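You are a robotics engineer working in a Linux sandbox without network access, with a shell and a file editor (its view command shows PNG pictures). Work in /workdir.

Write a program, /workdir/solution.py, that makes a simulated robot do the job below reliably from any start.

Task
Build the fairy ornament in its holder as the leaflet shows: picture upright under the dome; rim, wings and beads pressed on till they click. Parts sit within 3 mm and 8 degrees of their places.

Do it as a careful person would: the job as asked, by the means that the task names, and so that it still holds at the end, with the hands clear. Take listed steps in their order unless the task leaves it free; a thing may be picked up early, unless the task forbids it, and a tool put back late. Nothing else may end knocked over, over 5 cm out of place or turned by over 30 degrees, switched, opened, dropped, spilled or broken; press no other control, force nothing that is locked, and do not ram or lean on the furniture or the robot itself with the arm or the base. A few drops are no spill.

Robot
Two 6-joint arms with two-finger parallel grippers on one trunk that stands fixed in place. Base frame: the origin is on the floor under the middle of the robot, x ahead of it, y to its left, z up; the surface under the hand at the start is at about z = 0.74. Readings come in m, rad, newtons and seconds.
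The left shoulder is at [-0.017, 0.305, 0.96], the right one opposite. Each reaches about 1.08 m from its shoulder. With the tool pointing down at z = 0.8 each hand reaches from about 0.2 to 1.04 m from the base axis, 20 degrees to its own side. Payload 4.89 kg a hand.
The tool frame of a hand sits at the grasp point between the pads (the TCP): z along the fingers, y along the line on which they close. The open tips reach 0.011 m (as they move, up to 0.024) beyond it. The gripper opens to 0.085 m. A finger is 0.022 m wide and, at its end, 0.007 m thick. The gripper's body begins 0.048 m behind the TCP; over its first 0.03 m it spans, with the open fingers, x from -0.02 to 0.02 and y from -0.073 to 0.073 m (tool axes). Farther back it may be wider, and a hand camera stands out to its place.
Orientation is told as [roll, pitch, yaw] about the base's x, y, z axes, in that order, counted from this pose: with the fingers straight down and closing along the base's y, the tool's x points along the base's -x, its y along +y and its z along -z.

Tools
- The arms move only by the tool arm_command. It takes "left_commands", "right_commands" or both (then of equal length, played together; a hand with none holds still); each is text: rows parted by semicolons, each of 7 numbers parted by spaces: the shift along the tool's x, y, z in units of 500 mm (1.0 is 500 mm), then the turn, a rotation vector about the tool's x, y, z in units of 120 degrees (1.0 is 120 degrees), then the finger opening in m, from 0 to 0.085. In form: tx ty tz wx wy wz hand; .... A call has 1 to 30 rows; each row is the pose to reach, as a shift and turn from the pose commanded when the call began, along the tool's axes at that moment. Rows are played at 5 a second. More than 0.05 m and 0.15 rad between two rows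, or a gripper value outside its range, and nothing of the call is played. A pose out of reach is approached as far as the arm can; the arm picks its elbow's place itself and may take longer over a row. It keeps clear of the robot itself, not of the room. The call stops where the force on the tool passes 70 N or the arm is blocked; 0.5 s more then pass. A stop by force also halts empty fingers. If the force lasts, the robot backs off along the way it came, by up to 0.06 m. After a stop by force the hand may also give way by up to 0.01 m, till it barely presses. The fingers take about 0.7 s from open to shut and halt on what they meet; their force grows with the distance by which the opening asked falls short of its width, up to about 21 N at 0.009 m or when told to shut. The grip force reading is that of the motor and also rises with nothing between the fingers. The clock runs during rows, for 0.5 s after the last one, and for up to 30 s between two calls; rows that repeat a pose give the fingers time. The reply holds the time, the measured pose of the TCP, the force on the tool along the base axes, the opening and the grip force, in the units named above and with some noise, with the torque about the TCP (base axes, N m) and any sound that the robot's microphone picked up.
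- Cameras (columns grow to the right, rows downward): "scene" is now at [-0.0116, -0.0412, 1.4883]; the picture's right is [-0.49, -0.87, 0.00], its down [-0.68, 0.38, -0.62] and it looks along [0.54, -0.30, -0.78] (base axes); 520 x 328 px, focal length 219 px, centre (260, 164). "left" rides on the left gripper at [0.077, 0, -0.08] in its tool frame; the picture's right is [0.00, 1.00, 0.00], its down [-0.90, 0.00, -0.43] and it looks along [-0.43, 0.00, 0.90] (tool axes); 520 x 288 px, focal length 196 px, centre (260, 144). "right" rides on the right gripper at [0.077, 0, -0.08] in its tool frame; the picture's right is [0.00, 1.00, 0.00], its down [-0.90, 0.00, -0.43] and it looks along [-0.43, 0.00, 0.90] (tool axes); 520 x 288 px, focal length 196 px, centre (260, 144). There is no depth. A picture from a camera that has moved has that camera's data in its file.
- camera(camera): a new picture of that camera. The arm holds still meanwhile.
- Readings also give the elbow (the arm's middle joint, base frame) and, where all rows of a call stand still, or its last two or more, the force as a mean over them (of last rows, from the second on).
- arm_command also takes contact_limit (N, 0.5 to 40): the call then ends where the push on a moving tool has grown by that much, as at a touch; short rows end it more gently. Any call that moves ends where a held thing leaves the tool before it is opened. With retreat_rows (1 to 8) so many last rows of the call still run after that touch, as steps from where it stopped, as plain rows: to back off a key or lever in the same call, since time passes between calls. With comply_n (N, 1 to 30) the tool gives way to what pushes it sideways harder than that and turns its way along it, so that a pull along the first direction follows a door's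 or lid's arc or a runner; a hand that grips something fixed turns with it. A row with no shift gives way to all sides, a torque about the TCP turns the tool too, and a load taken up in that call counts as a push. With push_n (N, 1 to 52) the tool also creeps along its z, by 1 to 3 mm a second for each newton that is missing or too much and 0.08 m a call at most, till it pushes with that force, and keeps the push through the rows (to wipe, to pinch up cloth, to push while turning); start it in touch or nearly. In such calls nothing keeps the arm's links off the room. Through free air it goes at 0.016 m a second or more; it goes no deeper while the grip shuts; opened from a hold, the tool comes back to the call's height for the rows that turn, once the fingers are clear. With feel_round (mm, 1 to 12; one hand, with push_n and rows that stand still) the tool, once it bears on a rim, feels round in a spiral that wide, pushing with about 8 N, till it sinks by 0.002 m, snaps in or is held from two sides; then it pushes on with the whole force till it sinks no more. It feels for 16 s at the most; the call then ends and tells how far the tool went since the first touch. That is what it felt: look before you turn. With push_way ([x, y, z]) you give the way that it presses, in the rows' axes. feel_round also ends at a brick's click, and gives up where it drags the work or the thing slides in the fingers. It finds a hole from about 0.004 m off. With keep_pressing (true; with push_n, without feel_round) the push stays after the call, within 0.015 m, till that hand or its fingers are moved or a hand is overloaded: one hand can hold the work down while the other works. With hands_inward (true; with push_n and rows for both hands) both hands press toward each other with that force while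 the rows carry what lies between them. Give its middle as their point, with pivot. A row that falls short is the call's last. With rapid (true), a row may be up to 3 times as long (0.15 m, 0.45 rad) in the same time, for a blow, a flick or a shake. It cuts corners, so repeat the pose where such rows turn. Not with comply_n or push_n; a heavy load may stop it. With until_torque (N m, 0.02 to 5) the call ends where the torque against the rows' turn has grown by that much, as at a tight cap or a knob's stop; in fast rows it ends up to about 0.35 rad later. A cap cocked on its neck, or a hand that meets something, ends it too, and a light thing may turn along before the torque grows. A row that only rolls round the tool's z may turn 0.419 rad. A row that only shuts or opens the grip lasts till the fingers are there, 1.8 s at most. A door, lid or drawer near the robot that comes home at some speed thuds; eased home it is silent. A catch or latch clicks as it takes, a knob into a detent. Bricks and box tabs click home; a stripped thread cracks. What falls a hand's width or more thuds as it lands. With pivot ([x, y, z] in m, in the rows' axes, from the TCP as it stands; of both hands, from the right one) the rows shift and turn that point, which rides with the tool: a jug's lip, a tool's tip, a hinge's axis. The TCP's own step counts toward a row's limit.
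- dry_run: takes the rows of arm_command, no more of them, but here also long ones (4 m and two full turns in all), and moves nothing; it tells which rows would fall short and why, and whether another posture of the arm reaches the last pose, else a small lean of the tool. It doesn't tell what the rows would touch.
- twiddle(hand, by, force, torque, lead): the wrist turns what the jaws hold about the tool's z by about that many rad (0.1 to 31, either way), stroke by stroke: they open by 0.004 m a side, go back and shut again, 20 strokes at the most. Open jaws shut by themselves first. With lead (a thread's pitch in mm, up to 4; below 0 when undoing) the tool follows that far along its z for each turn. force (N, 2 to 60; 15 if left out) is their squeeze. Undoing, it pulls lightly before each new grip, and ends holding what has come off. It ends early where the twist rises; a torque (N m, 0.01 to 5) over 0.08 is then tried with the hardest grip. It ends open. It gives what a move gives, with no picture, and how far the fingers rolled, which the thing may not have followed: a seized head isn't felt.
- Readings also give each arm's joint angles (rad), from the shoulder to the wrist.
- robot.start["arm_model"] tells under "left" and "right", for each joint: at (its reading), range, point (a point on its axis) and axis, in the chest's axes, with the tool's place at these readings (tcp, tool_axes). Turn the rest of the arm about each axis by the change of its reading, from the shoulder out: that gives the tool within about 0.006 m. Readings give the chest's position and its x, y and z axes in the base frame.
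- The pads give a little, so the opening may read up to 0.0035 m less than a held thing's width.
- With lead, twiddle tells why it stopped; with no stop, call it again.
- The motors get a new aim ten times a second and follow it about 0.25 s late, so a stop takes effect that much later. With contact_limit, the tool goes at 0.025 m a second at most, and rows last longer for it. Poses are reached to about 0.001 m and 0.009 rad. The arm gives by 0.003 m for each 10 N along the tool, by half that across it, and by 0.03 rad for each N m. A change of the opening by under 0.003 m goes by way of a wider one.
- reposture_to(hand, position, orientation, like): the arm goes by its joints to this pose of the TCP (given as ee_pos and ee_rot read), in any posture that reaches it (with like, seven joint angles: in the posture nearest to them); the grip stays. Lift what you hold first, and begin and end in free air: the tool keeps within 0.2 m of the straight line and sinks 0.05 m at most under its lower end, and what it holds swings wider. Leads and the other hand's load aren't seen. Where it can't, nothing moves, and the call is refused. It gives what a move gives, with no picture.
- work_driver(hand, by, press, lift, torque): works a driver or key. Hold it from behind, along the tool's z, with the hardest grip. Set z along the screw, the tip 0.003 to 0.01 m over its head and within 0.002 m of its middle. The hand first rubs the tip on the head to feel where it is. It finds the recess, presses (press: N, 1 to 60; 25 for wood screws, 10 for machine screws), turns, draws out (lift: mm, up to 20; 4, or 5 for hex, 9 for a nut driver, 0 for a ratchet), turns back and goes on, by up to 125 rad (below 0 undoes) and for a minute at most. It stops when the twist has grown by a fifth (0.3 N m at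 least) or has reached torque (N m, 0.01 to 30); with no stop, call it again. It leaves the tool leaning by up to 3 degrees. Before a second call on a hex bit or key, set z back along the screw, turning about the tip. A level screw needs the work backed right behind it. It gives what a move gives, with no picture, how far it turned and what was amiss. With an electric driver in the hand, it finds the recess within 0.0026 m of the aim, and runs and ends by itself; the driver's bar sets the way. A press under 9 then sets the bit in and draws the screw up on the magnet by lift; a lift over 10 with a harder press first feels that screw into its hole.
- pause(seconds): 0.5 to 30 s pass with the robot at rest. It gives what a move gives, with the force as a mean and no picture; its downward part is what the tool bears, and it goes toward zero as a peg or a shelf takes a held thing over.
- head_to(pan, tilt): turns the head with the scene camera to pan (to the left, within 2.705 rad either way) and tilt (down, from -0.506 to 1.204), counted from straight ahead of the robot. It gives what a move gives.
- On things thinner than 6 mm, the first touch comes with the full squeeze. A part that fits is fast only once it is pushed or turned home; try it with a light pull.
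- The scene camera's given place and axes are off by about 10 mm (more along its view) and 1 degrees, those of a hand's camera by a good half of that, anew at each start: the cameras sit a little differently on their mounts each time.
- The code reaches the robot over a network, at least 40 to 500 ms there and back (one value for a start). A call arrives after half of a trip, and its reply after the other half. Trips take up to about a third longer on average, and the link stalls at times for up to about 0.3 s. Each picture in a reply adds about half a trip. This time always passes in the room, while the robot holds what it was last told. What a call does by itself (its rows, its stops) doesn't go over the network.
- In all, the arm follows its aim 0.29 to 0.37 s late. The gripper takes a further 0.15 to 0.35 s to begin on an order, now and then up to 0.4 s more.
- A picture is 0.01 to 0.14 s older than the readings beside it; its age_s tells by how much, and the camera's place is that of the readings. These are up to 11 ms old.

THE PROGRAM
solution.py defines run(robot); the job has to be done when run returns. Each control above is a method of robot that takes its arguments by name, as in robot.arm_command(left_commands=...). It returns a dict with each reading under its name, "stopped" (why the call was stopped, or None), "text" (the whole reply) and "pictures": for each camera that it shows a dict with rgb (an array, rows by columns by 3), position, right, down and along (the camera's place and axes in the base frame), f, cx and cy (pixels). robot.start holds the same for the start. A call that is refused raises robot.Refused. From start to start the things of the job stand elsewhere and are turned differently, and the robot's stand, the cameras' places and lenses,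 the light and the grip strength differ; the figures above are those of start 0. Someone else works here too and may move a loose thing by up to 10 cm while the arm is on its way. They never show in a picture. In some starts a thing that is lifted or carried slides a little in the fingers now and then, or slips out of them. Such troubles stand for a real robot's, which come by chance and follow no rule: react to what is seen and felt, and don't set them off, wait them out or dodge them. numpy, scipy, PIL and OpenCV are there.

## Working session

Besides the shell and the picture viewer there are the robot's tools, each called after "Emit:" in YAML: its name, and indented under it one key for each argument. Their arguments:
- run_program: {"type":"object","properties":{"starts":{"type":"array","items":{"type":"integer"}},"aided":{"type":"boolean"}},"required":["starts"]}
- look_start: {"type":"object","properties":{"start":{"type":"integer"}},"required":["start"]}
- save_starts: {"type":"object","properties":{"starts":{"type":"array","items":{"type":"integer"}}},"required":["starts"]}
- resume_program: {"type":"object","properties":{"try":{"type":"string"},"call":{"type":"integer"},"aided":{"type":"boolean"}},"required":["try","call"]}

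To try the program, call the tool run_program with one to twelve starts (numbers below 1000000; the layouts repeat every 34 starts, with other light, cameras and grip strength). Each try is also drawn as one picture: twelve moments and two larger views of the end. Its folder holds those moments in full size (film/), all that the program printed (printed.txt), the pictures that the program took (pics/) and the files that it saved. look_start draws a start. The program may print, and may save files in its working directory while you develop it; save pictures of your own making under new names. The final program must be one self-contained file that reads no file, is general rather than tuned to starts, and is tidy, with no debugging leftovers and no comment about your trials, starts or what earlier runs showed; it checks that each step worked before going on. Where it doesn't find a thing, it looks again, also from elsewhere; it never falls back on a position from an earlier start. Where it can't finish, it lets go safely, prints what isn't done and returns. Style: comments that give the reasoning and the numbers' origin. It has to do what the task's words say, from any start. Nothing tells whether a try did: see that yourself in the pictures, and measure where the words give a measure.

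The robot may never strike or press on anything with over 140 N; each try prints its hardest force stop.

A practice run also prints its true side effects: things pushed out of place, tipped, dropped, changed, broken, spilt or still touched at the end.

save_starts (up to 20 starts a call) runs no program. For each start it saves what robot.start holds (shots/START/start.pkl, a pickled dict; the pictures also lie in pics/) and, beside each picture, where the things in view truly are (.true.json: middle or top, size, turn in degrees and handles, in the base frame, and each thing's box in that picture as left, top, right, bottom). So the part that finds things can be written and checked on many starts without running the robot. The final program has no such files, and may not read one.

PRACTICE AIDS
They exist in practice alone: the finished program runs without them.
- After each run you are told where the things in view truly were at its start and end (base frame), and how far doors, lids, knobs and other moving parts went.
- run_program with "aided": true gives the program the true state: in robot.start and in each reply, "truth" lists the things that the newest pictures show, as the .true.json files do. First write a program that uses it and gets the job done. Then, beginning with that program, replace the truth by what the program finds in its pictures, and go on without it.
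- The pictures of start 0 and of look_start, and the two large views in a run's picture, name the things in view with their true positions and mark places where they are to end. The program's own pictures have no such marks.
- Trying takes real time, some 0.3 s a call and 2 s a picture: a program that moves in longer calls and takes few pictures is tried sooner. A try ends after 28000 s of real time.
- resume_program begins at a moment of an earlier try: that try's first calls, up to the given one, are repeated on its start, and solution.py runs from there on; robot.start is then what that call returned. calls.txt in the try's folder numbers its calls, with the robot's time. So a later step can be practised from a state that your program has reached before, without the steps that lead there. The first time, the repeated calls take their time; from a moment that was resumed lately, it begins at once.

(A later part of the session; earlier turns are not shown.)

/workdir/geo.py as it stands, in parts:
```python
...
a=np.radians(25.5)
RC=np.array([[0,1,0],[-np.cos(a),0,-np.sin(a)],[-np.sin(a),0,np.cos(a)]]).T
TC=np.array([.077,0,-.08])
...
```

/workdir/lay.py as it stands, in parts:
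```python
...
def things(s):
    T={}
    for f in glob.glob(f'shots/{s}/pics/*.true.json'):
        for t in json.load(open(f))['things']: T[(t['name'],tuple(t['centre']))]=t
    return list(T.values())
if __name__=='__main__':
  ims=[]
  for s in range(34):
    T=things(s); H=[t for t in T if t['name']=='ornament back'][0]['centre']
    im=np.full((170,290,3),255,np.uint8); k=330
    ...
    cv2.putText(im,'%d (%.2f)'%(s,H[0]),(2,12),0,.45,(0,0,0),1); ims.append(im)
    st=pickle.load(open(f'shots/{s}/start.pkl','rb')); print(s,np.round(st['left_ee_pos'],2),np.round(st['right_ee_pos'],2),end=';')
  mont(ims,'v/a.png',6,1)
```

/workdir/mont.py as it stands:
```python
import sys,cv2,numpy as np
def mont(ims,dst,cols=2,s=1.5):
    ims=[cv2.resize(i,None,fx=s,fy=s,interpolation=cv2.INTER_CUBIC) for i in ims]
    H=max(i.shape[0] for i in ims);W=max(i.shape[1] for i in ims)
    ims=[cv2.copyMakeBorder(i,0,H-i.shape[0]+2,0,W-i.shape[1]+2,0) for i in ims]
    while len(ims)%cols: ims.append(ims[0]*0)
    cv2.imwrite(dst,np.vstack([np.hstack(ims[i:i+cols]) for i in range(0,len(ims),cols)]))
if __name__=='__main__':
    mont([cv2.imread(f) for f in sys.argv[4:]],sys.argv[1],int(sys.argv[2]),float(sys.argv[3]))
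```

View /workdir/v/a.png

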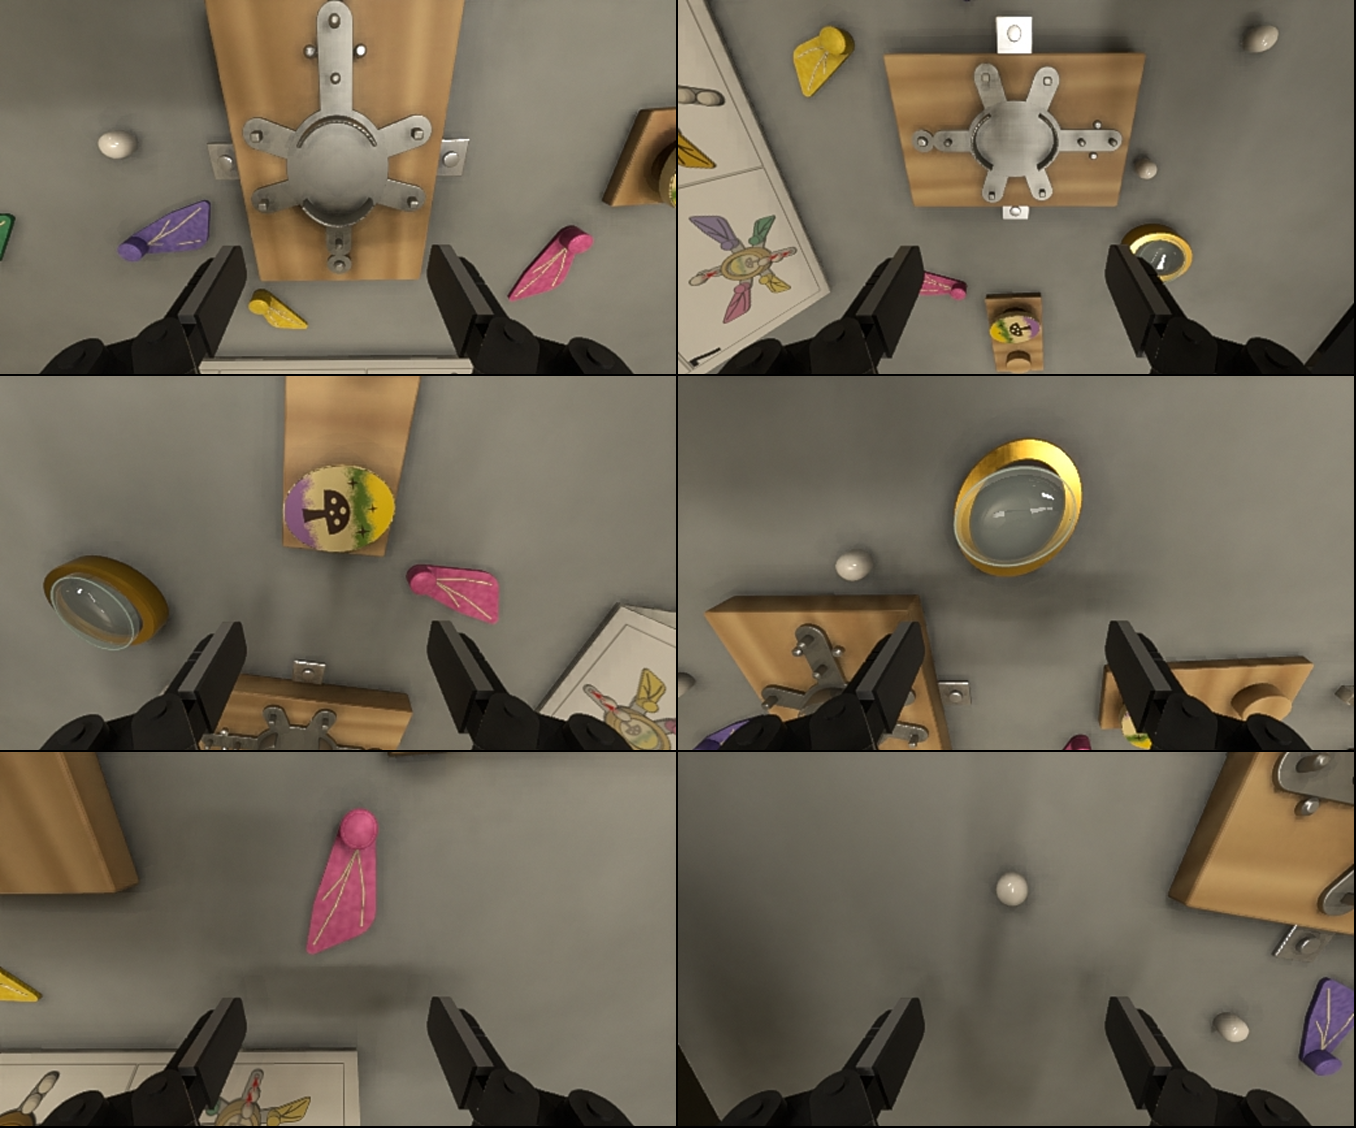

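```bash
cd /workdir && python - <<'E'
from lay import *
for s in range(34):
    T=things(s); n=[t['name'] for t in T]
    if 'ornament back' not in n: print(s,[(t['name'],t['centre']) for t in T])
E
```

```text
2 [('dusted clay oval', [0.811, -0.246, 0.761]), ('glass dome', [0.908, -0.25, 0.746]), ('brass rim', [0.599, -0.276, 0.747]), ('purple wing', [0.908, -0.721, 0.746]), ('pink wing', [0.887, -0.076, 0.746]), ('green wing', [0.654, -0.394, 0.746]), ('yellow wing', [0.946, -0.419, 0.746]), ('pearl bead', [0.932, -0.342, 0.747]), ('pearl bead', [0.861, -0.451, 0.747]), ('pearl bead', [0.761, -0.471, 0.747]), ('window wall', [0.752, 0.095, 0.771]), ('plain wall', [0.752, 0.19, 0.771]), ('picket fence', [0.75, -0.005, 0.757]), ('window wall', [0.822, 0.095, 0.771]), ('picket fence', [0.81, -0.005, 0.757]), ('plain wall', [0.822, 0.19, 0.771])]
4 [('dusted clay oval', [0.67, -0.204, 0.761]), ('glass dome', [0.524, -0.434, 0.746]), ('brass rim', [0.79, -0.129, 0.747]), ('purple wing', [0.765, -0.519, 0.746]), ('pink wing', [0.564, -0.157, 0.746]), ('green wing', [0.515, -0.598, 0.746]), ('yellow wing', [0.638, -0.662, 0.746]), ('pearl bead', [0.771, -0.449, 0.747]), ('pearl bead', [0.737, -0.264, 0.747]), ('pearl bead', [0.779, -0.697, 0.747]), ('window wall', [0.602, 0.095, 0.771]), ('picket fence', [0.6, -0.005, 0.757]), ('window wall', [0.672, 0.095, 0.771]), ('picket fence', [0.66, -0.005, 0.757]), ('plain wall', [0.602, 0.19, 0.771]), ('signpost', [0.734, 0.016, 0.765])]
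5 [('dusted clay oval', [0.634, -0.194, 0.761]), ('brass rim', [0.927, -0.074, 0.747]), ('purple wing', [0.783, -0.505, 0.746]), ('pink wing', [0.833, -0.122, 0.746]), ('green wing', [0.647, -0.498, 0.746]), ('yellow wing', [0.757, -0.624, 0.746]), ('pearl bead', [0.829, -0.617, 0.747]), ('pearl bead', [0.565, -0.269, 0.747]), ('pearl bead', [0.586, -0.655, 0.747]), ('window wall', [0.652, 0.095, 0.771]), ('picket fence', [0.65, -0.005, 0.757]), ('picket fence', [0.71, -0.005, 0.757]), ('window wall', [0.722, 0.095, 0.771]), ('plain wall', [0.652, 0.19, 0.771]), ('drying rest', [0.622, -0.159, 0.749]), ('signpost', [0.784, 0.016, 0.765])]
6 [('dusted clay oval', [0.583, -0.156, 0.761]), ('glass dome', [0.651, -0.1, 0.75]), ('brass rim', [0.834, -0.079, 0.747]), ('purple wing', [0.531, -0.46, 0.746]), ('pink wing', [0.681, -0.493, 0.746]), ('green wing', [0.562, -0.607, 0.746]), ('yellow wing', [0.797, -0.467, 0.746]), ('pearl bead', [0.817, -0.575, 0.747]), ('pearl bead', [0.806, -0.328, 0.747]), ('pearl bead', [0.516, -0.539, 0.747]), ('picket fence', [0.6, 0.045, 0.757]), ('drying rest', [0.594, -0.121, 0.749]), ('picket fence', [0.66, 0.045, 0.757]), ('signpost', [0.734, 0.066, 0.765]), ('window wall', [0.602, 0.145, 0.771]), ('window wall', [0.672, 0.145, 0.771])]
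7 [('dusted clay oval', [0.441, -0.206, 0.761]), ('glass dome', [0.715, -0.059, 0.752]), ('brass rim', [0.693, -0.264, 0.747]), ('purple wing', [0.625, -0.112, 0.746]), ('pink wing', [0.707, -0.11, 0.746]), ('green wing', [0.592, -0.606, 0.746]), ('yellow wing', [0.429, -0.64, 0.746]), ('pearl bead', [0.633, -0.46, 0.747]), ('pearl bead', [0.44, -0.487, 0.747]), ('pearl bead', [0.529, -0.201, 0.747]), ('picket fence', [0.5, 0.045, 0.757]), ('drying rest', [0.438, -0.169, 0.749]), ('picket fence', [0.56, 0.045, 0.757]), ('window wall', [0.502, 0.145, 0.771]), ('signpost', [0.634, 0.066, 0.765]), ('window wall', [0.572, 0.145, 0.771])]
8 [('dusted clay oval', [0.609, -0.19, 0.761]), ('glass dome', [0.577, -0.379, 0.746]), ('brass rim', [0.523, -0.272, 0.747]), ('purple wing', [0.846, -0.49, 0.746]), ('pink wing', [0.768, -0.143, 0.746]), ('green wing', [0.841, -0.305, 0.746]), ('yellow wing', [0.855, -0.683, 0.746]), ('pearl bead', [0.774, -0.622, 0.747]), ('pearl bead', [0.697, -0.557, 0.747]), ('pearl bead', [0.821, -0.622, 0.747]), ('picket fence', [0.65, -0.005, 0.757]), ('drying rest', [0.617, -0.154, 0.749]), ('window wall', [0.652, 0.095, 0.771]), ('picket fence', [0.71, -0.005, 0.757]), ('window wall', [0.722, 0.095, 0.771]), ('signpost', [0.784, 0.016, 0.765])]
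9 [('dusted clay oval', [0.527, -0.265, 0.761]), ('glass dome', [0.666, -0.224, 0.746]), ('brass rim', [0.67, -0.123, 0.747]), ('purple wing', [0.675, -0.59, 0.746]), ('pink wing', [0.731, -0.323, 0.746]), ('green wing', [0.446, -0.366, 0.746]), ('yellow wing', [0.427, -0.626, 0.746]), ('pearl bead', [0.679, -0.517, 0.747]), ('pearl bead', [0.502, -0.487, 0.747]), ('pearl bead', [0.484, -0.533, 0.747]), ('picket fence', [0.55, -0.005, 0.757]), ('window wall', [0.552, 0.095, 0.771]), ('picket fence', [0.61, -0.005, 0.757]), ('window wall', [0.622, 0.095, 0.771]), ('signpost', [0.684, 0.016, 0.765]), ('plain wall', [0.552, 0.19, 0.771])]
10 [('dusted clay oval', [0.67, -0.217, 0.761]), ('glass dome', [0.588, -0.142, 0.746]), ('brass rim', [0.786, -0.186, 0.747]), ('purple wing', [0.846, -0.316, 0.746]), ('pink wing', [0.788, -0.484, 0.746]), ('green wing', [0.581, -0.393, 0.746]), ('yellow wing', [0.543, -0.53, 0.746]), ('pearl bead', [0.797, -0.667, 0.747]), ('pearl bead', [0.711, -0.48, 0.747]), ('picket fence', [0.65, -0.005, 0.757]), ('window wall', [0.652, 0.095, 0.771]), ('picket fence', [0.71, -0.005, 0.757]), ('window wall', [0.722, 0.095, 0.771]), ('drying rest', [0.67, -0.18, 0.749]), ('signpost', [0.784, 0.016, 0.765]), ('plain wall', [0.652, 0.19, 0.771])]
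11 [('dusted clay oval', [0.697, -0.144, 0.761]), ('glass dome', [0.799, -0.121, 0.746]), ('brass rim', [0.868, -0.453, 0.747]), ('purple wing', [0.598, -0.18, 0.746]), ('pink wing', [0.833, -0.014, 0.746]), ('green wing', [0.622, -0.387, 0.746]), ('yellow wing', [0.661, -0.551, 0.746]), ('pearl bead', [0.751, -0.507, 0.747]), ('pearl bead', [0.606, -0.687, 0.747]), ('pearl bead', [0.717, -0.414, 0.747]), ('drying rest', [0.701, -0.108, 0.749]), ('picket fence', [0.7, 0.045, 0.757]), ('picket fence', [0.76, 0.045, 0.757]), ('window wall', [0.702, 0.145, 0.771]), ('window wall', [0.772, 0.145, 0.771]), ('signpost', [0.834, 0.066, 0.765])]
14 [('dusted clay oval', [0.82, -0.178, 0.761]), ('glass dome', [0.946, -0.146, 0.746]), ('brass rim', [0.626, -0.169, 0.747]), ('purple wing', [0.807, -0.566, 0.746]), ('pink wing', [0.638, -0.274, 0.746]), ('green wing', [0.96, -0.338, 0.746]), ('yellow wing', [0.695, -0.593, 0.746]), ('pearl bead', [0.846, -0.474, 0.747]), ('pearl bead', [0.791, -0.423, 0.747]), ('pearl bead', [0.683, -0.384, 0.747]), ('picket fence', [0.75, 0.045, 0.757]), ('window wall', [0.752, 0.145, 0.771]), ('picket fence', [0.81, 0.045, 0.757]), ('window wall', [0.822, 0.145, 0.771]), ('plain wall', [0.752, 0.24, 0.771]), ('drying rest', [0.84, -0.148, 0.749])]
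17 [('dusted clay oval', [0.731, -0.211, 0.761]), ('glass dome', [0.628, -0.435, 0.746]), ('brass rim', [0.54, -0.32, 0.747]), ('purple wing', [0.552, -0.501, 0.746]), ('pink wing', [0.649, -0.334, 0.746]), ('green wing', [0.597, -0.687, 0.746]), ('yellow wing', [0.686, -0.565, 0.746]), ('pearl bead', [0.832, -0.464, 0.747]), ('pearl bead', [0.659, -0.488, 0.747]), ('pearl bead', [0.863, -0.553, 0.747]), ('picket fence', [0.7, -0.005, 0.757]), ('window wall', [0.702, 0.095, 0.771]), ('picket fence', [0.76, -0.005, 0.757]), ('drying rest', [0.722, -0.176, 0.749]), ('window wall', [0.772, 0.095, 0.771]), ('plain wall', [0.702, 0.19, 0.771])]
19 [('dusted clay oval', [0.652, -0.186, 0.761]), ('glass dome', [0.648, -0.059, 0.746]), ('brass rim', [0.559, -0.228, 0.747]), ('purple wing', [0.677, -0.542, 0.746]), ('pink wing', [0.763, -0.051, 0.746]), ('green wing', [0.602, -0.453, 0.746]), ('yellow wing', [0.766, -0.216, 0.746]), ('pearl bead', [0.746, -0.396, 0.747]), ('pearl bead', [0.769, -0.584, 0.747]), ('pearl bead', [0.453, -0.522, 0.747]), ('picket fence', [0.6, 0.045, 0.757]), ('picket fence', [0.66, 0.045, 0.757]), ('window wall', [0.602, 0.145, 0.771]), ('window wall', [0.672, 0.145, 0.771]), ('signpost', [0.734, 0.066, 0.765]), ('drying rest', [0.663, -0.151, 0.749])]
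21 [('dusted clay oval', [0.763, -0.176, 0.761]), ('glass dome', [0.984, -0.215, 0.746]), ('brass rim', [0.708, -0.282, 0.747]), ('purple wing', [0.986, -0.351, 0.746]), ('pink wing', [0.876, -0.139, 0.746]), ('green wing', [0.795, -0.409, 0.746]), ('yellow wing', [0.641, -0.574, 0.746]), ('pearl bead', [0.919, -0.435, 0.747]), ('pearl bead', [0.837, -0.636, 0.747]), ('pearl bead', [0.816, -0.59, 0.747]), ('picket fence', [0.8, 0.045, 0.757]), ('window wall', [0.802, 0.145, 0.771]), ('drying rest', [0.769, -0.139, 0.749]), ('picket fence', [0.86, 0.045, 0.757]), ('plain wall', [0.802, 0.24, 0.771]), ('window wall', [0.872, 0.145, 0.771])]
22 [('dusted clay oval', [0.72, -0.117, 0.761]), ('glass dome', [0.549, -0.3, 0.746]), ('brass rim', [0.819, -0.166, 0.747]), ('purple wing', [0.81, -0.435, 0.746]), ('pink wing', [0.542, -0.191, 0.746]), ('green wing', [0.776, -0.632, 0.746]), ('yellow wing', [0.844, -0.529, 0.746]), ('pearl bead', [0.691, -0.519, 0.747]), ('pearl bead', [0.566, -0.43, 0.747]), ('picket fence', [0.65, 0.045, 0.757]), ('window wall', [0.652, 0.145, 0.771]), ('picket fence', [0.71, 0.045, 0.757]), ('window wall', [0.722, 0.145, 0.771]), ('plain wall', [0.652, 0.24, 0.771]), ('signpost', [0.784, 0.066, 0.765]), ('drying rest', [0.721, -0.08, 0.749])]
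23 [('dusted clay oval', [0.649, -0.133, 0.761]), ('glass dome', [0.792, -0.237, 0.758]), ('brass rim', [0.745, -0.066, 0.747]), ('purple wing', [0.505, -0.345, 0.746]), ('pink wing', [0.776, -0.256, 0.746]), ('green wing', [0.507, -0.172, 0.746]), ('yellow wing', [0.665, -0.544, 0.746]), ('pearl bead', [0.839, -0.35, 0.747]), ('pearl bead', [0.513, -0.511, 0.747]), ('pearl bead', [0.711, -0.455, 0.747]), ('picket fence', [0.6, 0.045, 0.757]), ('drying rest', [0.653, -0.097, 0.749]), ('picket fence', [0.66, 0.045, 0.757]), ('window wall', [0.602, 0.145, 0.771]), ('signpost', [0.734, 0.066, 0.765]), ('window wall', [0.672, 0.145, 0.771])]
24 [('dusted clay oval', [0.628, -0.209, 0.761]), ('glass dome', [0.856, -0.092, 0.746]), ('brass rim', [0.767, -0.167, 0.747]), ('purple wing', [0.902, -0.233, 0.746]), ('pink wing', [0.828, -0.048, 0.746]), ('green wing', [0.643, -0.416, 0.746]), ('yellow wing', [0.835, -0.496, 0.746]), ('pearl bead', [0.597, -0.483, 0.747]), ('pearl bead', [0.907, -0.55, 0.747]), ('pearl bead', [0.714, -0.43, 0.747]), ('picket fence', [0.7, 0.045, 0.757]), ('window wall', [0.702, 0.145, 0.771]), ('drying rest', [0.615, -0.174, 0.749]), ('picket fence', [0.76, 0.045, 0.757]), ('window wall', [0.772, 0.145, 0.771]), ('plain wall', [0.702, 0.24, 0.771])]
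26 [('dusted clay oval', [0.795, -0.113, 0.761]), ('brass rim', [0.891, -0.217, 0.747]), ('purple wing', [0.662, -0.195, 0.746]), ('pink wing', [0.891, -0.059, 0.746]), ('green wing', [0.667, -0.409, 0.746]), ('yellow wing', [0.93, -0.441, 0.746]), ('pearl bead', [0.78, -0.464, 0.747]), ('pearl bead', [0.852, -0.521, 0.747]), ('pearl bead', [0.854, -0.636, 0.747]), ('window wall', [0.752, 0.145, 0.771]), ('picket fence', [0.75, 0.045, 0.757]), ('plain wall', [0.752, 0.24, 0.771]), ('picket fence', [0.81, 0.045, 0.757]), ('window wall', [0.822, 0.145, 0.771]), ('drying rest', [0.782, -0.079, 0.749]), ('plain wall', [0.822, 0.24, 0.771])]
27 [('dusted clay oval', [0.687, -0.147, 0.761]), ('glass dome', [0.574, -0.244, 0.746]), ('brass rim', [0.521, -0.408, 0.747]), ('purple wing', [0.706, -0.435, 0.746]), ('pink wing', [0.77, -0.177, 0.746]), ('green wing', [0.83, -0.469, 0.746]), ('yellow wing', [0.651, -0.636, 0.746]), ('pearl bead', [0.634, -0.462, 0.747]), ('pearl bead', [0.744, -0.537, 0.747]), ('pearl bead', [0.537, -0.546, 0.747]), ('picket fence', [0.65, 0.045, 0.757]), ('drying rest', [0.683, -0.11, 0.749]), ('picket fence', [0.71, 0.045, 0.757]), ('window wall', [0.652, 0.145, 0.771]), ('window wall', [0.722, 0.145, 0.771]), ('signpost', [0.784, 0.066, 0.765])]
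28 [('dusted clay oval', [0.708, -0.173, 0.761]), ('glass dome', [0.585, -0.119, 0.746]), ('brass rim', [0.905, -0.07, 0.747]), ('purple wing', [0.564, -0.309, 0.746]), ('pink wing', [0.837, -0.293, 0.746]), ('green wing', [0.474, -0.285, 0.746]), ('yellow wing', [0.8, -0.467, 0.746]), ('pearl bead', [0.636, -0.417, 0.747]), ('pearl bead', [0.864, -0.489, 0.747]), ('pearl bead', [0.586, -0.668, 0.747]), ('picket fence', [0.65, 0.045, 0.757]), ('window wall', [0.652, 0.145, 0.771]), ('picket fence', [0.71, 0.045, 0.757]), ('drying rest', [0.704, -0.136, 0.749]), ('window wall', [0.722, 0.145, 0.771]), ('signpost', [0.784, 0.066, 0.765])]
29 [('dusted clay oval', [0.468, -0.158, 0.761]), ('glass dome', [0.636, -0.205, 0.746]), ('brass rim', [0.66, -0.141, 0.747]), ('purple wing', [0.628, -0.524, 0.746]), ('pink wing', [0.697, -0.413, 0.746]), ('green wing', [0.406, -0.307, 0.746]), ('yellow wing', [0.561, -0.689, 0.746]), ('pearl bead', [0.675, -0.321, 0.747]), ('pearl bead', [0.551, -0.438, 0.747]), ('pearl bead', [0.611, -0.457, 0.747]), ('drying rest', [0.483, -0.124, 0.749]), ('picket fence', [0.5, 0.045, 0.757]), ('picket fence', [0.56, 0.045, 0.757]), ('signpost', [0.634, 0.066, 0.765]), ('window wall', [0.502, 0.145, 0.771]), ('window wall', [0.572, 0.145, 0.771])]
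31 [('dusted clay oval', [0.624, -0.24, 0.761]), ('glass dome', [0.952, -0.001, 0.761]), ('brass rim', [0.926, 0.004, 0.747]), ('purple wing', [0.888, -0.583, 0.746]), ('pink wing', [0.804, -0.035, 0.746]), ('green wing', [0.729, -0.533, 0.746]), ('yellow wing', [0.631, -0.351, 0.746]), ('pearl bead', [0.668, -0.514, 0.747]), ('pearl bead', [0.644, -0.64, 0.747]), ('pearl bead', [0.916, -0.329, 0.747]), ('window wall', [0.702, 0.145, 0.771]), ('picket fence', [0.7, 0.045, 0.757]), ('plain wall', [0.702, 0.24, 0.771]), ('window wall', [0.772, 0.145, 0.771]), ('picket fence', [0.76, 0.045, 0.757]), ('plain wall', [0.772, 0.24, 0.771])]
32 [('dusted clay oval', [0.698, -0.22, 0.761]), ('glass dome', [0.584, -0.102, 0.746]), ('brass rim', [0.825, -0.139, 0.747]), ('purple wing', [0.843, -0.43, 0.746]), ('pink wing', [0.557, -0.273, 0.746]), ('green wing', [0.714, -0.662, 0.746]), ('yellow wing', [0.739, -0.507, 0.746]), ('pearl bead', [0.88, -0.36, 0.747]), ('pearl bead', [0.565, -0.421, 0.747]), ('pearl bead', [0.615, -0.485, 0.747]), ('window wall', [0.652, 0.095, 0.771]), ('picket fence', [0.65, -0.005, 0.757]), ('window wall', [0.722, 0.095, 0.771]), ('picket fence', [0.71, -0.005, 0.757]), ('plain wall', [0.652, 0.19, 0.771]), ('signpost', [0.784, 0.016, 0.765])]
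33 [('dusted clay oval', [0.718, -0.154, 0.761]), ('glass dome', [0.639, -0.09, 0.746]), ('brass rim', [0.864, -0.043, 0.747]), ('purple wing', [0.63, -0.611, 0.746]), ('pink wing', [0.789, -0.501, 0.746]), ('green wing', [0.881, -0.38, 0.746]), ('yellow wing', [0.592, -0.255, 0.746]), ('pearl bead', [0.902, -0.657, 0.747]), ('pearl bead', [0.635, -0.494, 0.747]), ('pearl bead', [0.827, -0.604, 0.747]), ('picket fence', [0.7, 0.045, 0.757]), ('window wall', [0.702, 0.145, 0.771]), ('picket fence', [0.76, 0.045, 0.757]), ('window wall', [0.772, 0.145, 0.771]), ('plain wall', [0.702, 0.24, 0.771]), ('drying rest', [0.722, -0.117, 0.749])]
```

```bash
cd /workdir && python - <<'E'
s=open('lay.py').read()
s=s.replace("H=[t for t in T if t['name']=='ornament back'][0]['centre']","H=holder(T)")
s=s.replace("if __name__","def holder(T):\n    f=min(t['centre'] for t in T if t['name']=='picket fence'); return [f[0]+.06,f[1]-.365]\nif __name__")
s=s.replace("print(s,np.round(st['left_ee_pos'],2),np.round(st['right_ee_pos'],2),end=';')","A.append(np.r_[st['left_ee_pos'],st['right_ee_pos'],st['right_ee_rot'],st['left_ee_rot']])").replace("ims=[]","ims=[];A=[]")
s+="  print(np.min(A,0),np.max(A,0))\n"
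open('lay.py','w').write(s)
E
python lay.py
```

```text
[ 0.4675 -0.0792  0.9928  0.3654 -0.5968  0.9945 -0.003  -0.002  -0.002
  0.      0.      0.    ] [ 6.0620e-01  8.0900e-02  1.1005e+00  6.1100e-01 -4.0210e-01  1.0982e+00
  0.0000e+00  1.0000e-03  2.0000e-03  0.0000e+00  0.0000e+00  0.0000e+00]
```

View /workdir/v/a.png

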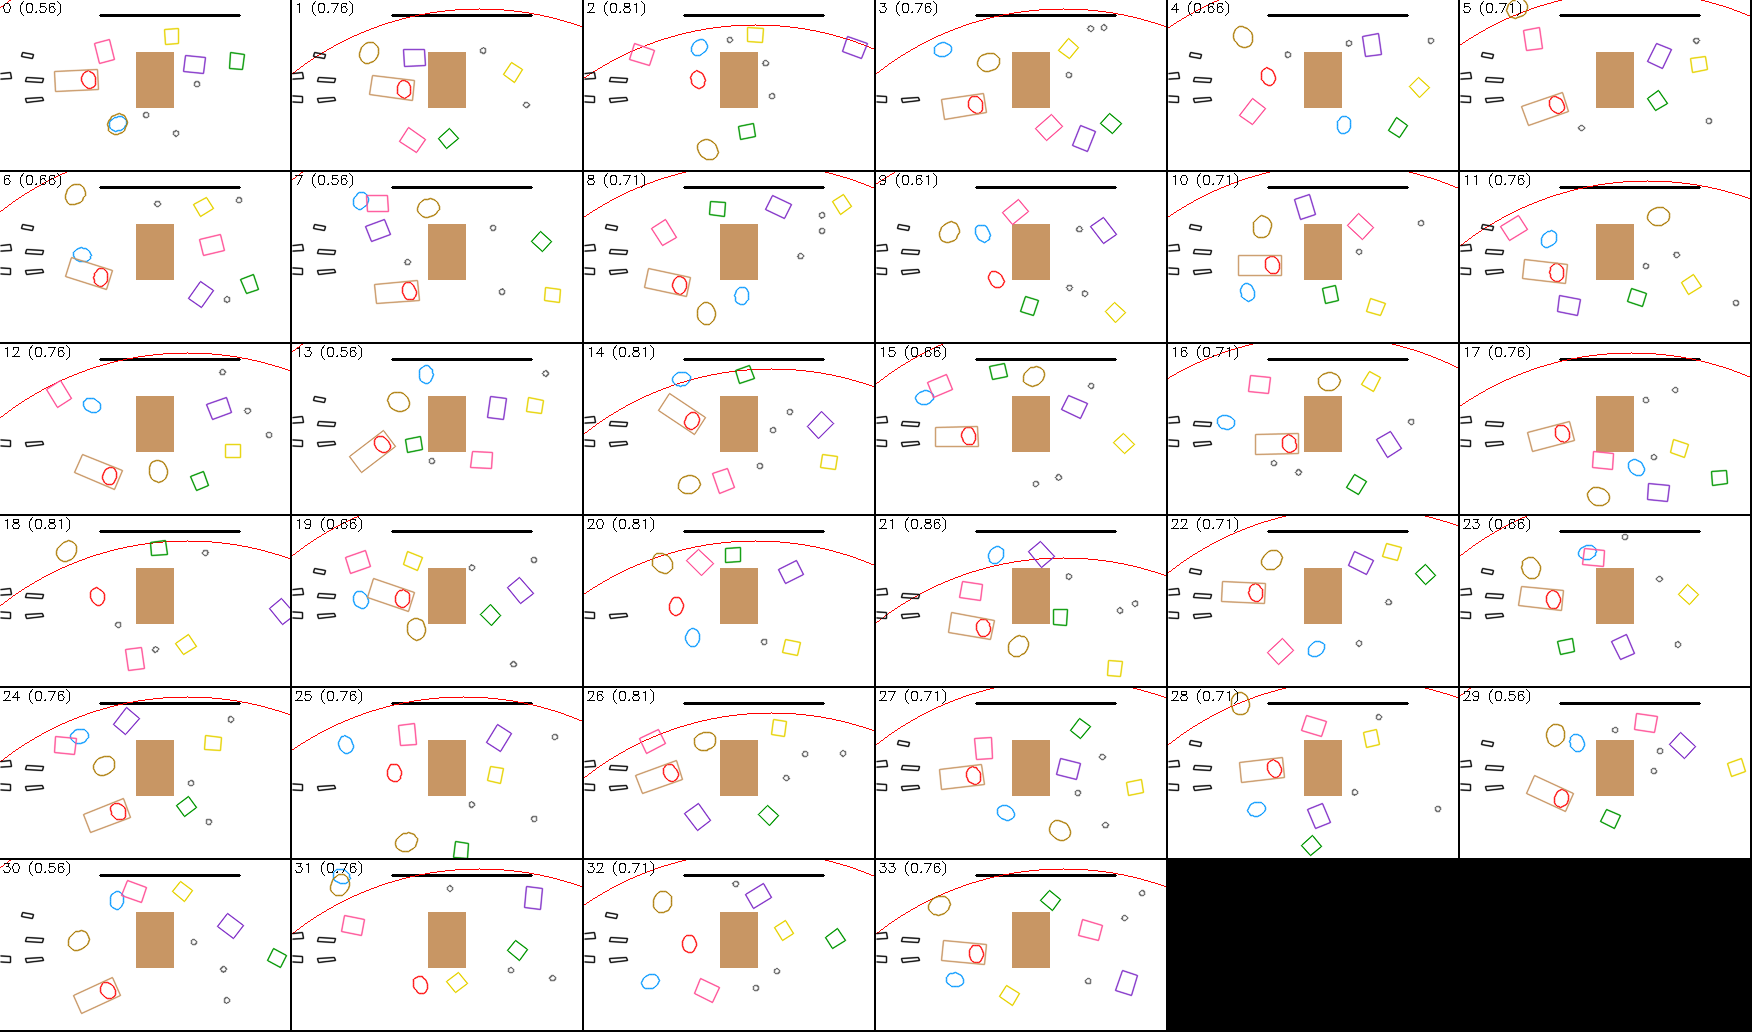

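```bash
cd /workdir && cat > t1.py <<'E'
from geo import *
from mont import mont
import itertools
L=pickle.load(open('runs/006_start0/log.pkl','rb'))+pickle.load(open('runs/007_start0/log.pkl','rb'))
c=np.load('c1.npy')[:6]
def tip(w): return .011+np.sqrt(.0571**2-(w/2-.0049)**2)-.043-.0005
print([(i,q['tag'],q['read']['right_gripper_width']) for i,q in enumerate(L)])
ims=[]
def draw(q):
    w=q['read']['right_gripper_width']; t=tip(w)
    im=cv2.resize((255*(q['rgb'][...,::-1]/255.)**.55).astype(np.uint8),None,fx=2,fy=2,interpolation=cv2.INTER_CUBIC)
    for s in(1,-1):
      for (x,y0,y1,h0,h1) in((.011,0,.007,0,.0375),(.0135,0,.03,.04,.06)):
        X=np.array(list(itertools.product((-x,x),(s*(w/2+y0),s*(w/2+y1)),(t-h0,t-h1))))
        Y=(X-TC-c[:3])@(RC@Rot.from_rotvec(c[3:6]).as_matrix()); u=Y[:,:2]/Y[:,2:]*196+[259.5,143.5]
        cv2.polylines(im,[cv2.convexHull((u*2+.5).round().astype(np.int32))],True,(0,0,255),1)
    return im[200:,200:840]
import sys
mont([draw(L[int(i)]) for i in sys.argv[1:]],'v/a.png',2,1)
E
python t1.py 0
```

```text
[(0, 'fingers', 0.0849), (1, 'fingers', 0.0604), (2, 'fingers', 0.0444), (3, 'fingers', 0.0163), (4, 'fingers', 0.0), (5, 'oval shut', 0.0419), (6, 'oval over', 0.0419), (7, 'oval touch', 0.0419), (8, 'oval done', 0.0498), (9, 'dome shut', 0.0421), (10, 'dome over', 0.0421), (11, 'dome touch', 0.0421), (12, 'dome done', 0.0495), (13, 'rim shut', 0.055), (14, 'rim under', 0.055), (15, 'rim over', 0.055), (16, 'rim touch', 0.055), (17, 'rim done', 0.066), (18, 'pink shut', 0.0152), (19, 'pink under', 0.0152), (20, 'pink over', 0.0152), (21, 'pink touch', 0.0148), (22, 'pink done', 0.0221), (23, 'purple shut', 0.0162), (24, 'purple over', 0.0162), (25, 'purple touch', 0.0162), (26, 'purple done', 0.0217), (27, 'yellow shut', 0.0158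), (28, 'yellow over', 0.0158), (29, 'yellow touch', 0.0158), (30, 'yellow done', 0.0225), (31, 'green shut', 0.0157), (32, 'green over', 0.0157), (33, 'green touch', 0.0157), (34, 'green done', 0.0219), (35, 'bead shut', 0.0086), (36, 'bead under', 0.0), (37, 'bead over', 0.0), (38, 'bead touch', 0.0), (39, 'bead done', 0.0218), (40, 'bead shut', 0.0147), (41, 'bead over', 0.0147), (42, 'bead touch', 0.0147), (43, 'bead done', 0.0223), (44, 'bead shut', 0.0145), (45, 'bead over', 0.0145), (46, 'bead touch', 0.0145), (47, 'bead done', 0.022)]
```

```bash
cd /workdir && python t1.py 0 1 6 10 15 24 41 4 >/dev/null
```

```text
(no output)
```

View /workdir/v/a.png

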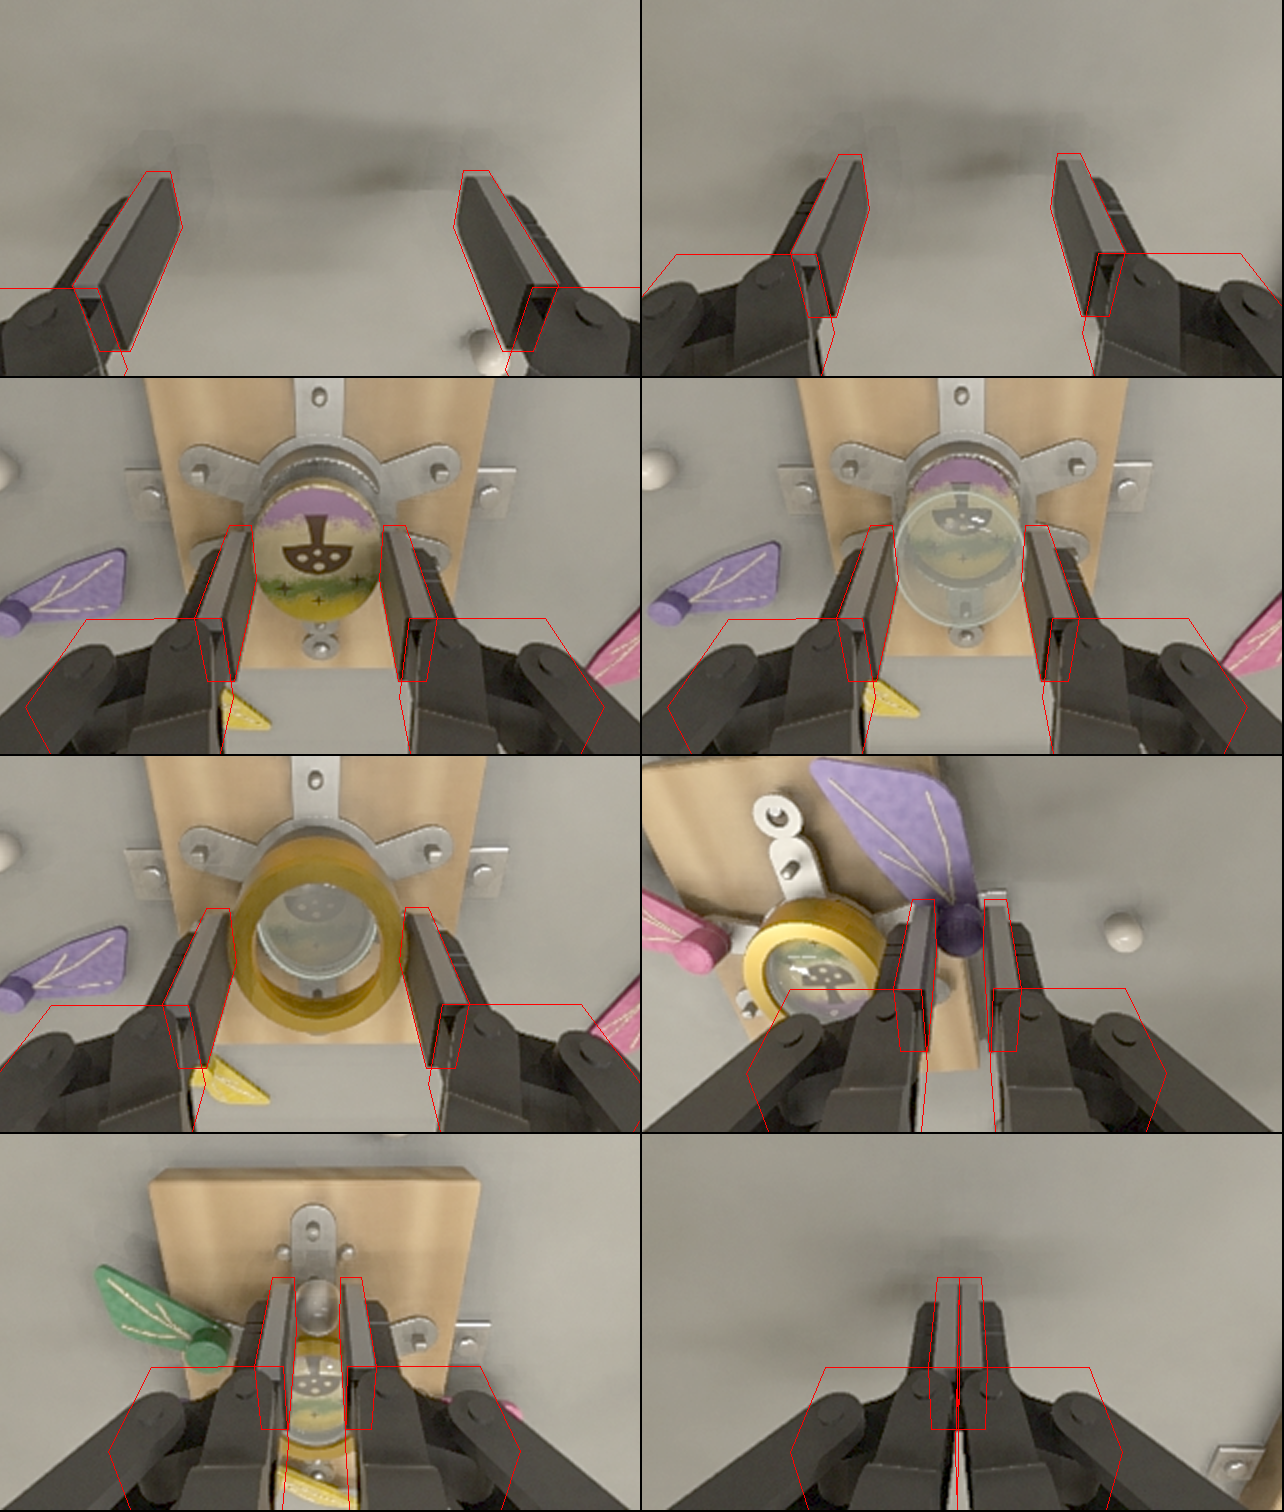

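```bash
cd /workdir && python - <<'E'
import pickle,numpy as np
for s in (0,7):
    st=pickle.load(open(f'shots/{s}/start.pkl','rb'))
    print(st['chest position'],st['right_ee_pos'],st['right_joint angles'])
    m=st['arm_model']['right']
    if s==0: print(m)
print(list(st))
print((np.load('c1.npy')*1000).round(2))
E
grep -h -i -o "heard[^']*" runs/00*/printed.txt | sort | uniq -c; grep -h "feel\|short" runs/00[567]*/printed.txt | cut -c1-420 | head
```

```text
[0.0002, -0.0, 0.9599] [0.4407, -0.4527, 1.0109] [-0.443, -0.278, 0.0, 2.149, 1.871, 1.571, -0.443]
{'at': [-0.44366, -0.27838, 0.0, 2.1485, 1.87064, 1.57045, -0.44331], 'range': [[-2.96706, 2.96706], [-1.65806, 1.95477], [0.0, 0.0], [0.03491, 2.86234], [-1.15192, 4.76475], [-2.96706, 2.96706], [-3.05433, 3.05433]], 'point': [[0.06, -0.42, 0.0], [0.1193, -0.2954, 0.0], [0.1193, -0.2954, 0.0], [-0.0424, -0.3636, 0.4086], [0.2958, -0.5244, 0.293], [0.3504, -0.4097, 0.293], [0.4407, -0.4526, 0.1931]], 'axis': [[0.0, 0.0, 1.0], [0.4293, 0.9031, 0.0], [0.0, 0.0, 0.0], [0.4293, 0.9031, 0.0], [-0.4293, -0.9031, 0.0], [-0.9031, 0.4293, -0.0004], [0.0005, 0.0002, -1.0]], 'slides': [False, False, False, False, False, False, False], 'tcp': [0.4408, -0.4525, 0.051], 'tool_axes': [[-1.0, 0.0005, -0.0005], [0.0004, 1.0, 0.0002], [0.0005, 0.0002, -1.0]]}
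[-0.0001, -0.0001, 0.9597] [0.4144, -0.5691, 1.0291] [-0.754, -0.286, 0.0, 2.105, 1.822, 1.573, -0.754]
['stopped', 'text', 't', 'left_ee_pos', 'left_ee_rot', 'left_wrist_force', 'left_torque', 'left_gripper_width', 'left_grip_force', 'left_joint angles', 'left_elbow', 'right_ee_pos', 'right_ee_rot', 'right_wrist_force', 'right_torque', 'right_gripper_width', 'right_grip_force', 'right_joint angles', 'right_elbow', 'chest position', 'chest axes', 'head pan, tilt', 'pictures', 'arm_model']
[ 4.75000000e+00  1.85000000e+00 -1.50000000e+00 -2.81000000e+00
 -7.28000000e+00  4.97000000e+00  5.60480000e+02 -3.19330000e+02
  4.20000000e-01  7.56680000e+02  7.60220000e+02 -8.48189071e+07
  1.00000000e-02  1.82400000e+01  4.24600000e+01  1.26826000e+03
 -2.12200000e+01  4.04700000e+01  1.93988000e+03  8.11000000e+00
  7.84000000e+00 -6.92900000e+01  3.95034851e+08  6.65400000e+01
  8.03000000e+00  2.79600000e+01  8.41800000e+01  5.60800000e+01
 -1.30759241e+10  7.06196595e+07  1.34864228e+08  7.61544882e+07]
      5 heard: snap
{'stopped': None, 'text': 'right hand would fall short: row 1 (row 1: joint 3 at its end (1 is at the shoulder); short by 0.007 m and 0.0 rad; no clear posture reaches the last pose from here; it does with the tool turned by [0.367, -0.384, 0.0] rad about the base axes)', 'right hand would fall short': 'row 1 (row 1: joint 3 at its end (1 is at the shoulder); short by 0.007 m and 0.0 rad; no clear posture reaches the
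{'stopped': None, 'text': 'right hand would fall short: row 1 (row 1: joint 3 at its end (1 is at the shoulder); short by 0.061 m and 0.0 rad; no clear posture reaches the last pose from here)', 'right hand would fall short': 'row 1 (row 1: joint 3 at its end (1 is at the shoulder); short by 0.061 m and 0.0 rad; no clear posture reaches the last pose from here)', 'truth': [{'name': 'dusted clay oval', 'centre': [0.56
   ! 216.8 [ 600.1 -411.1  830.5] err [ 20.4 -48.8   0.5] [-1.000e-01  1.000e-01  1.714e+02] F [0.4, -0.1, -0.3] w 0.0162 20.7  ['right hand out of reach, approached as far as the arm can: row 13 (row 13: joint 6 at its end (1 is at the shoulder); short by 0.007 m and 0.175 rad)']
   ! 218.5 [ 595.  -401.6  823.2] err [ 15.3 -39.3  21.3] [ -0.6   0.3 172. ] F [0.2, 0.3, -0.5] w 0.0162 20.7  ['right hand out of reach, approached as far as the arm can: row 2 (row 2: joint 6 at its end (1 is at the shoulder); short by 0.016 m and 0.017 rad)']
   ! 219.9 [ 590.6 -394.4  816.7] err [ 10.9 -32.1  17.8] [ -0.6   0.3 172.5] F [-0.1, -0.5, 0.0] w 0.0162 21.3  ['right hand out of reach, approached as far as the arm can: row 1 (row 1: joint 6 at its end (1 is at the shoulder); short by 0.013 m and 0.017 rad)']
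   ! 221.3 [ 587.6 -387.5  812.2] err [  7.9 -25.2  13.3] [ -1.    0.3 173. ] F [-0.4, 0.9, 0.2] w 0.0162 21.2  ['right hand out of reach, approached as far as the arm can: row 1 (row 1: joint 6 at its end (1 is at the shoulder); short by 0.03 m and 0.017 rad)']
   ! 222.7 [ 584.8 -380.8  808.4] err [  5.1 -18.5   9.5] [ -1.4   0.4 173.5] F [-0.4, -0.1, -0.6] w 0.0162 20.9  ['right hand out of reach, approached as far as the arm can: row 1 (row 1: joint 6 at its end (1 is at the shoulder); short by 0.021 m and 0.017 rad)']
feel 237.7 [ 583.6 -380.   786. ] err [0. 0. 0.] [ -1.2  -0.3 173.8] F [-0.27, -1.46, 7.22] w 0.0162 21.0  ['the right tool went since the first touch: [-0.0012, 0.0017, -0.0052]', 'stopped in row 3 (right hand): it sank and bears again, or is held from two sides; the commanded pose is now the measured one']
   ! 254.7 [ 583.1 -380.4  829.9] err [-93.9   3.5  -0.1] [ -1.2  -0.5 173.8] F [0.6, -0.3, -0.1] w 0.0299 0.0  ['right hand out of reach, approached as far as the arm can: row 1 (row 1: joint 6 at its end (1 is at the shoulder); short by 0.004 m and 0.14 rad)']
   ! 257.1 [ 669.6 -385.8  781.3] err [-7.4 -1.9  2.8] [ -1.8  -0.5 174.3] F [-0.1, 0.7, 0.4] w 0.0299 0.0  ['right hand out of reach, approached as far as the arm can: row 6 (row 6: joint 6 at its end (1 is at the shoulder); short by 0.01 m and 0.017 rad)']
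```

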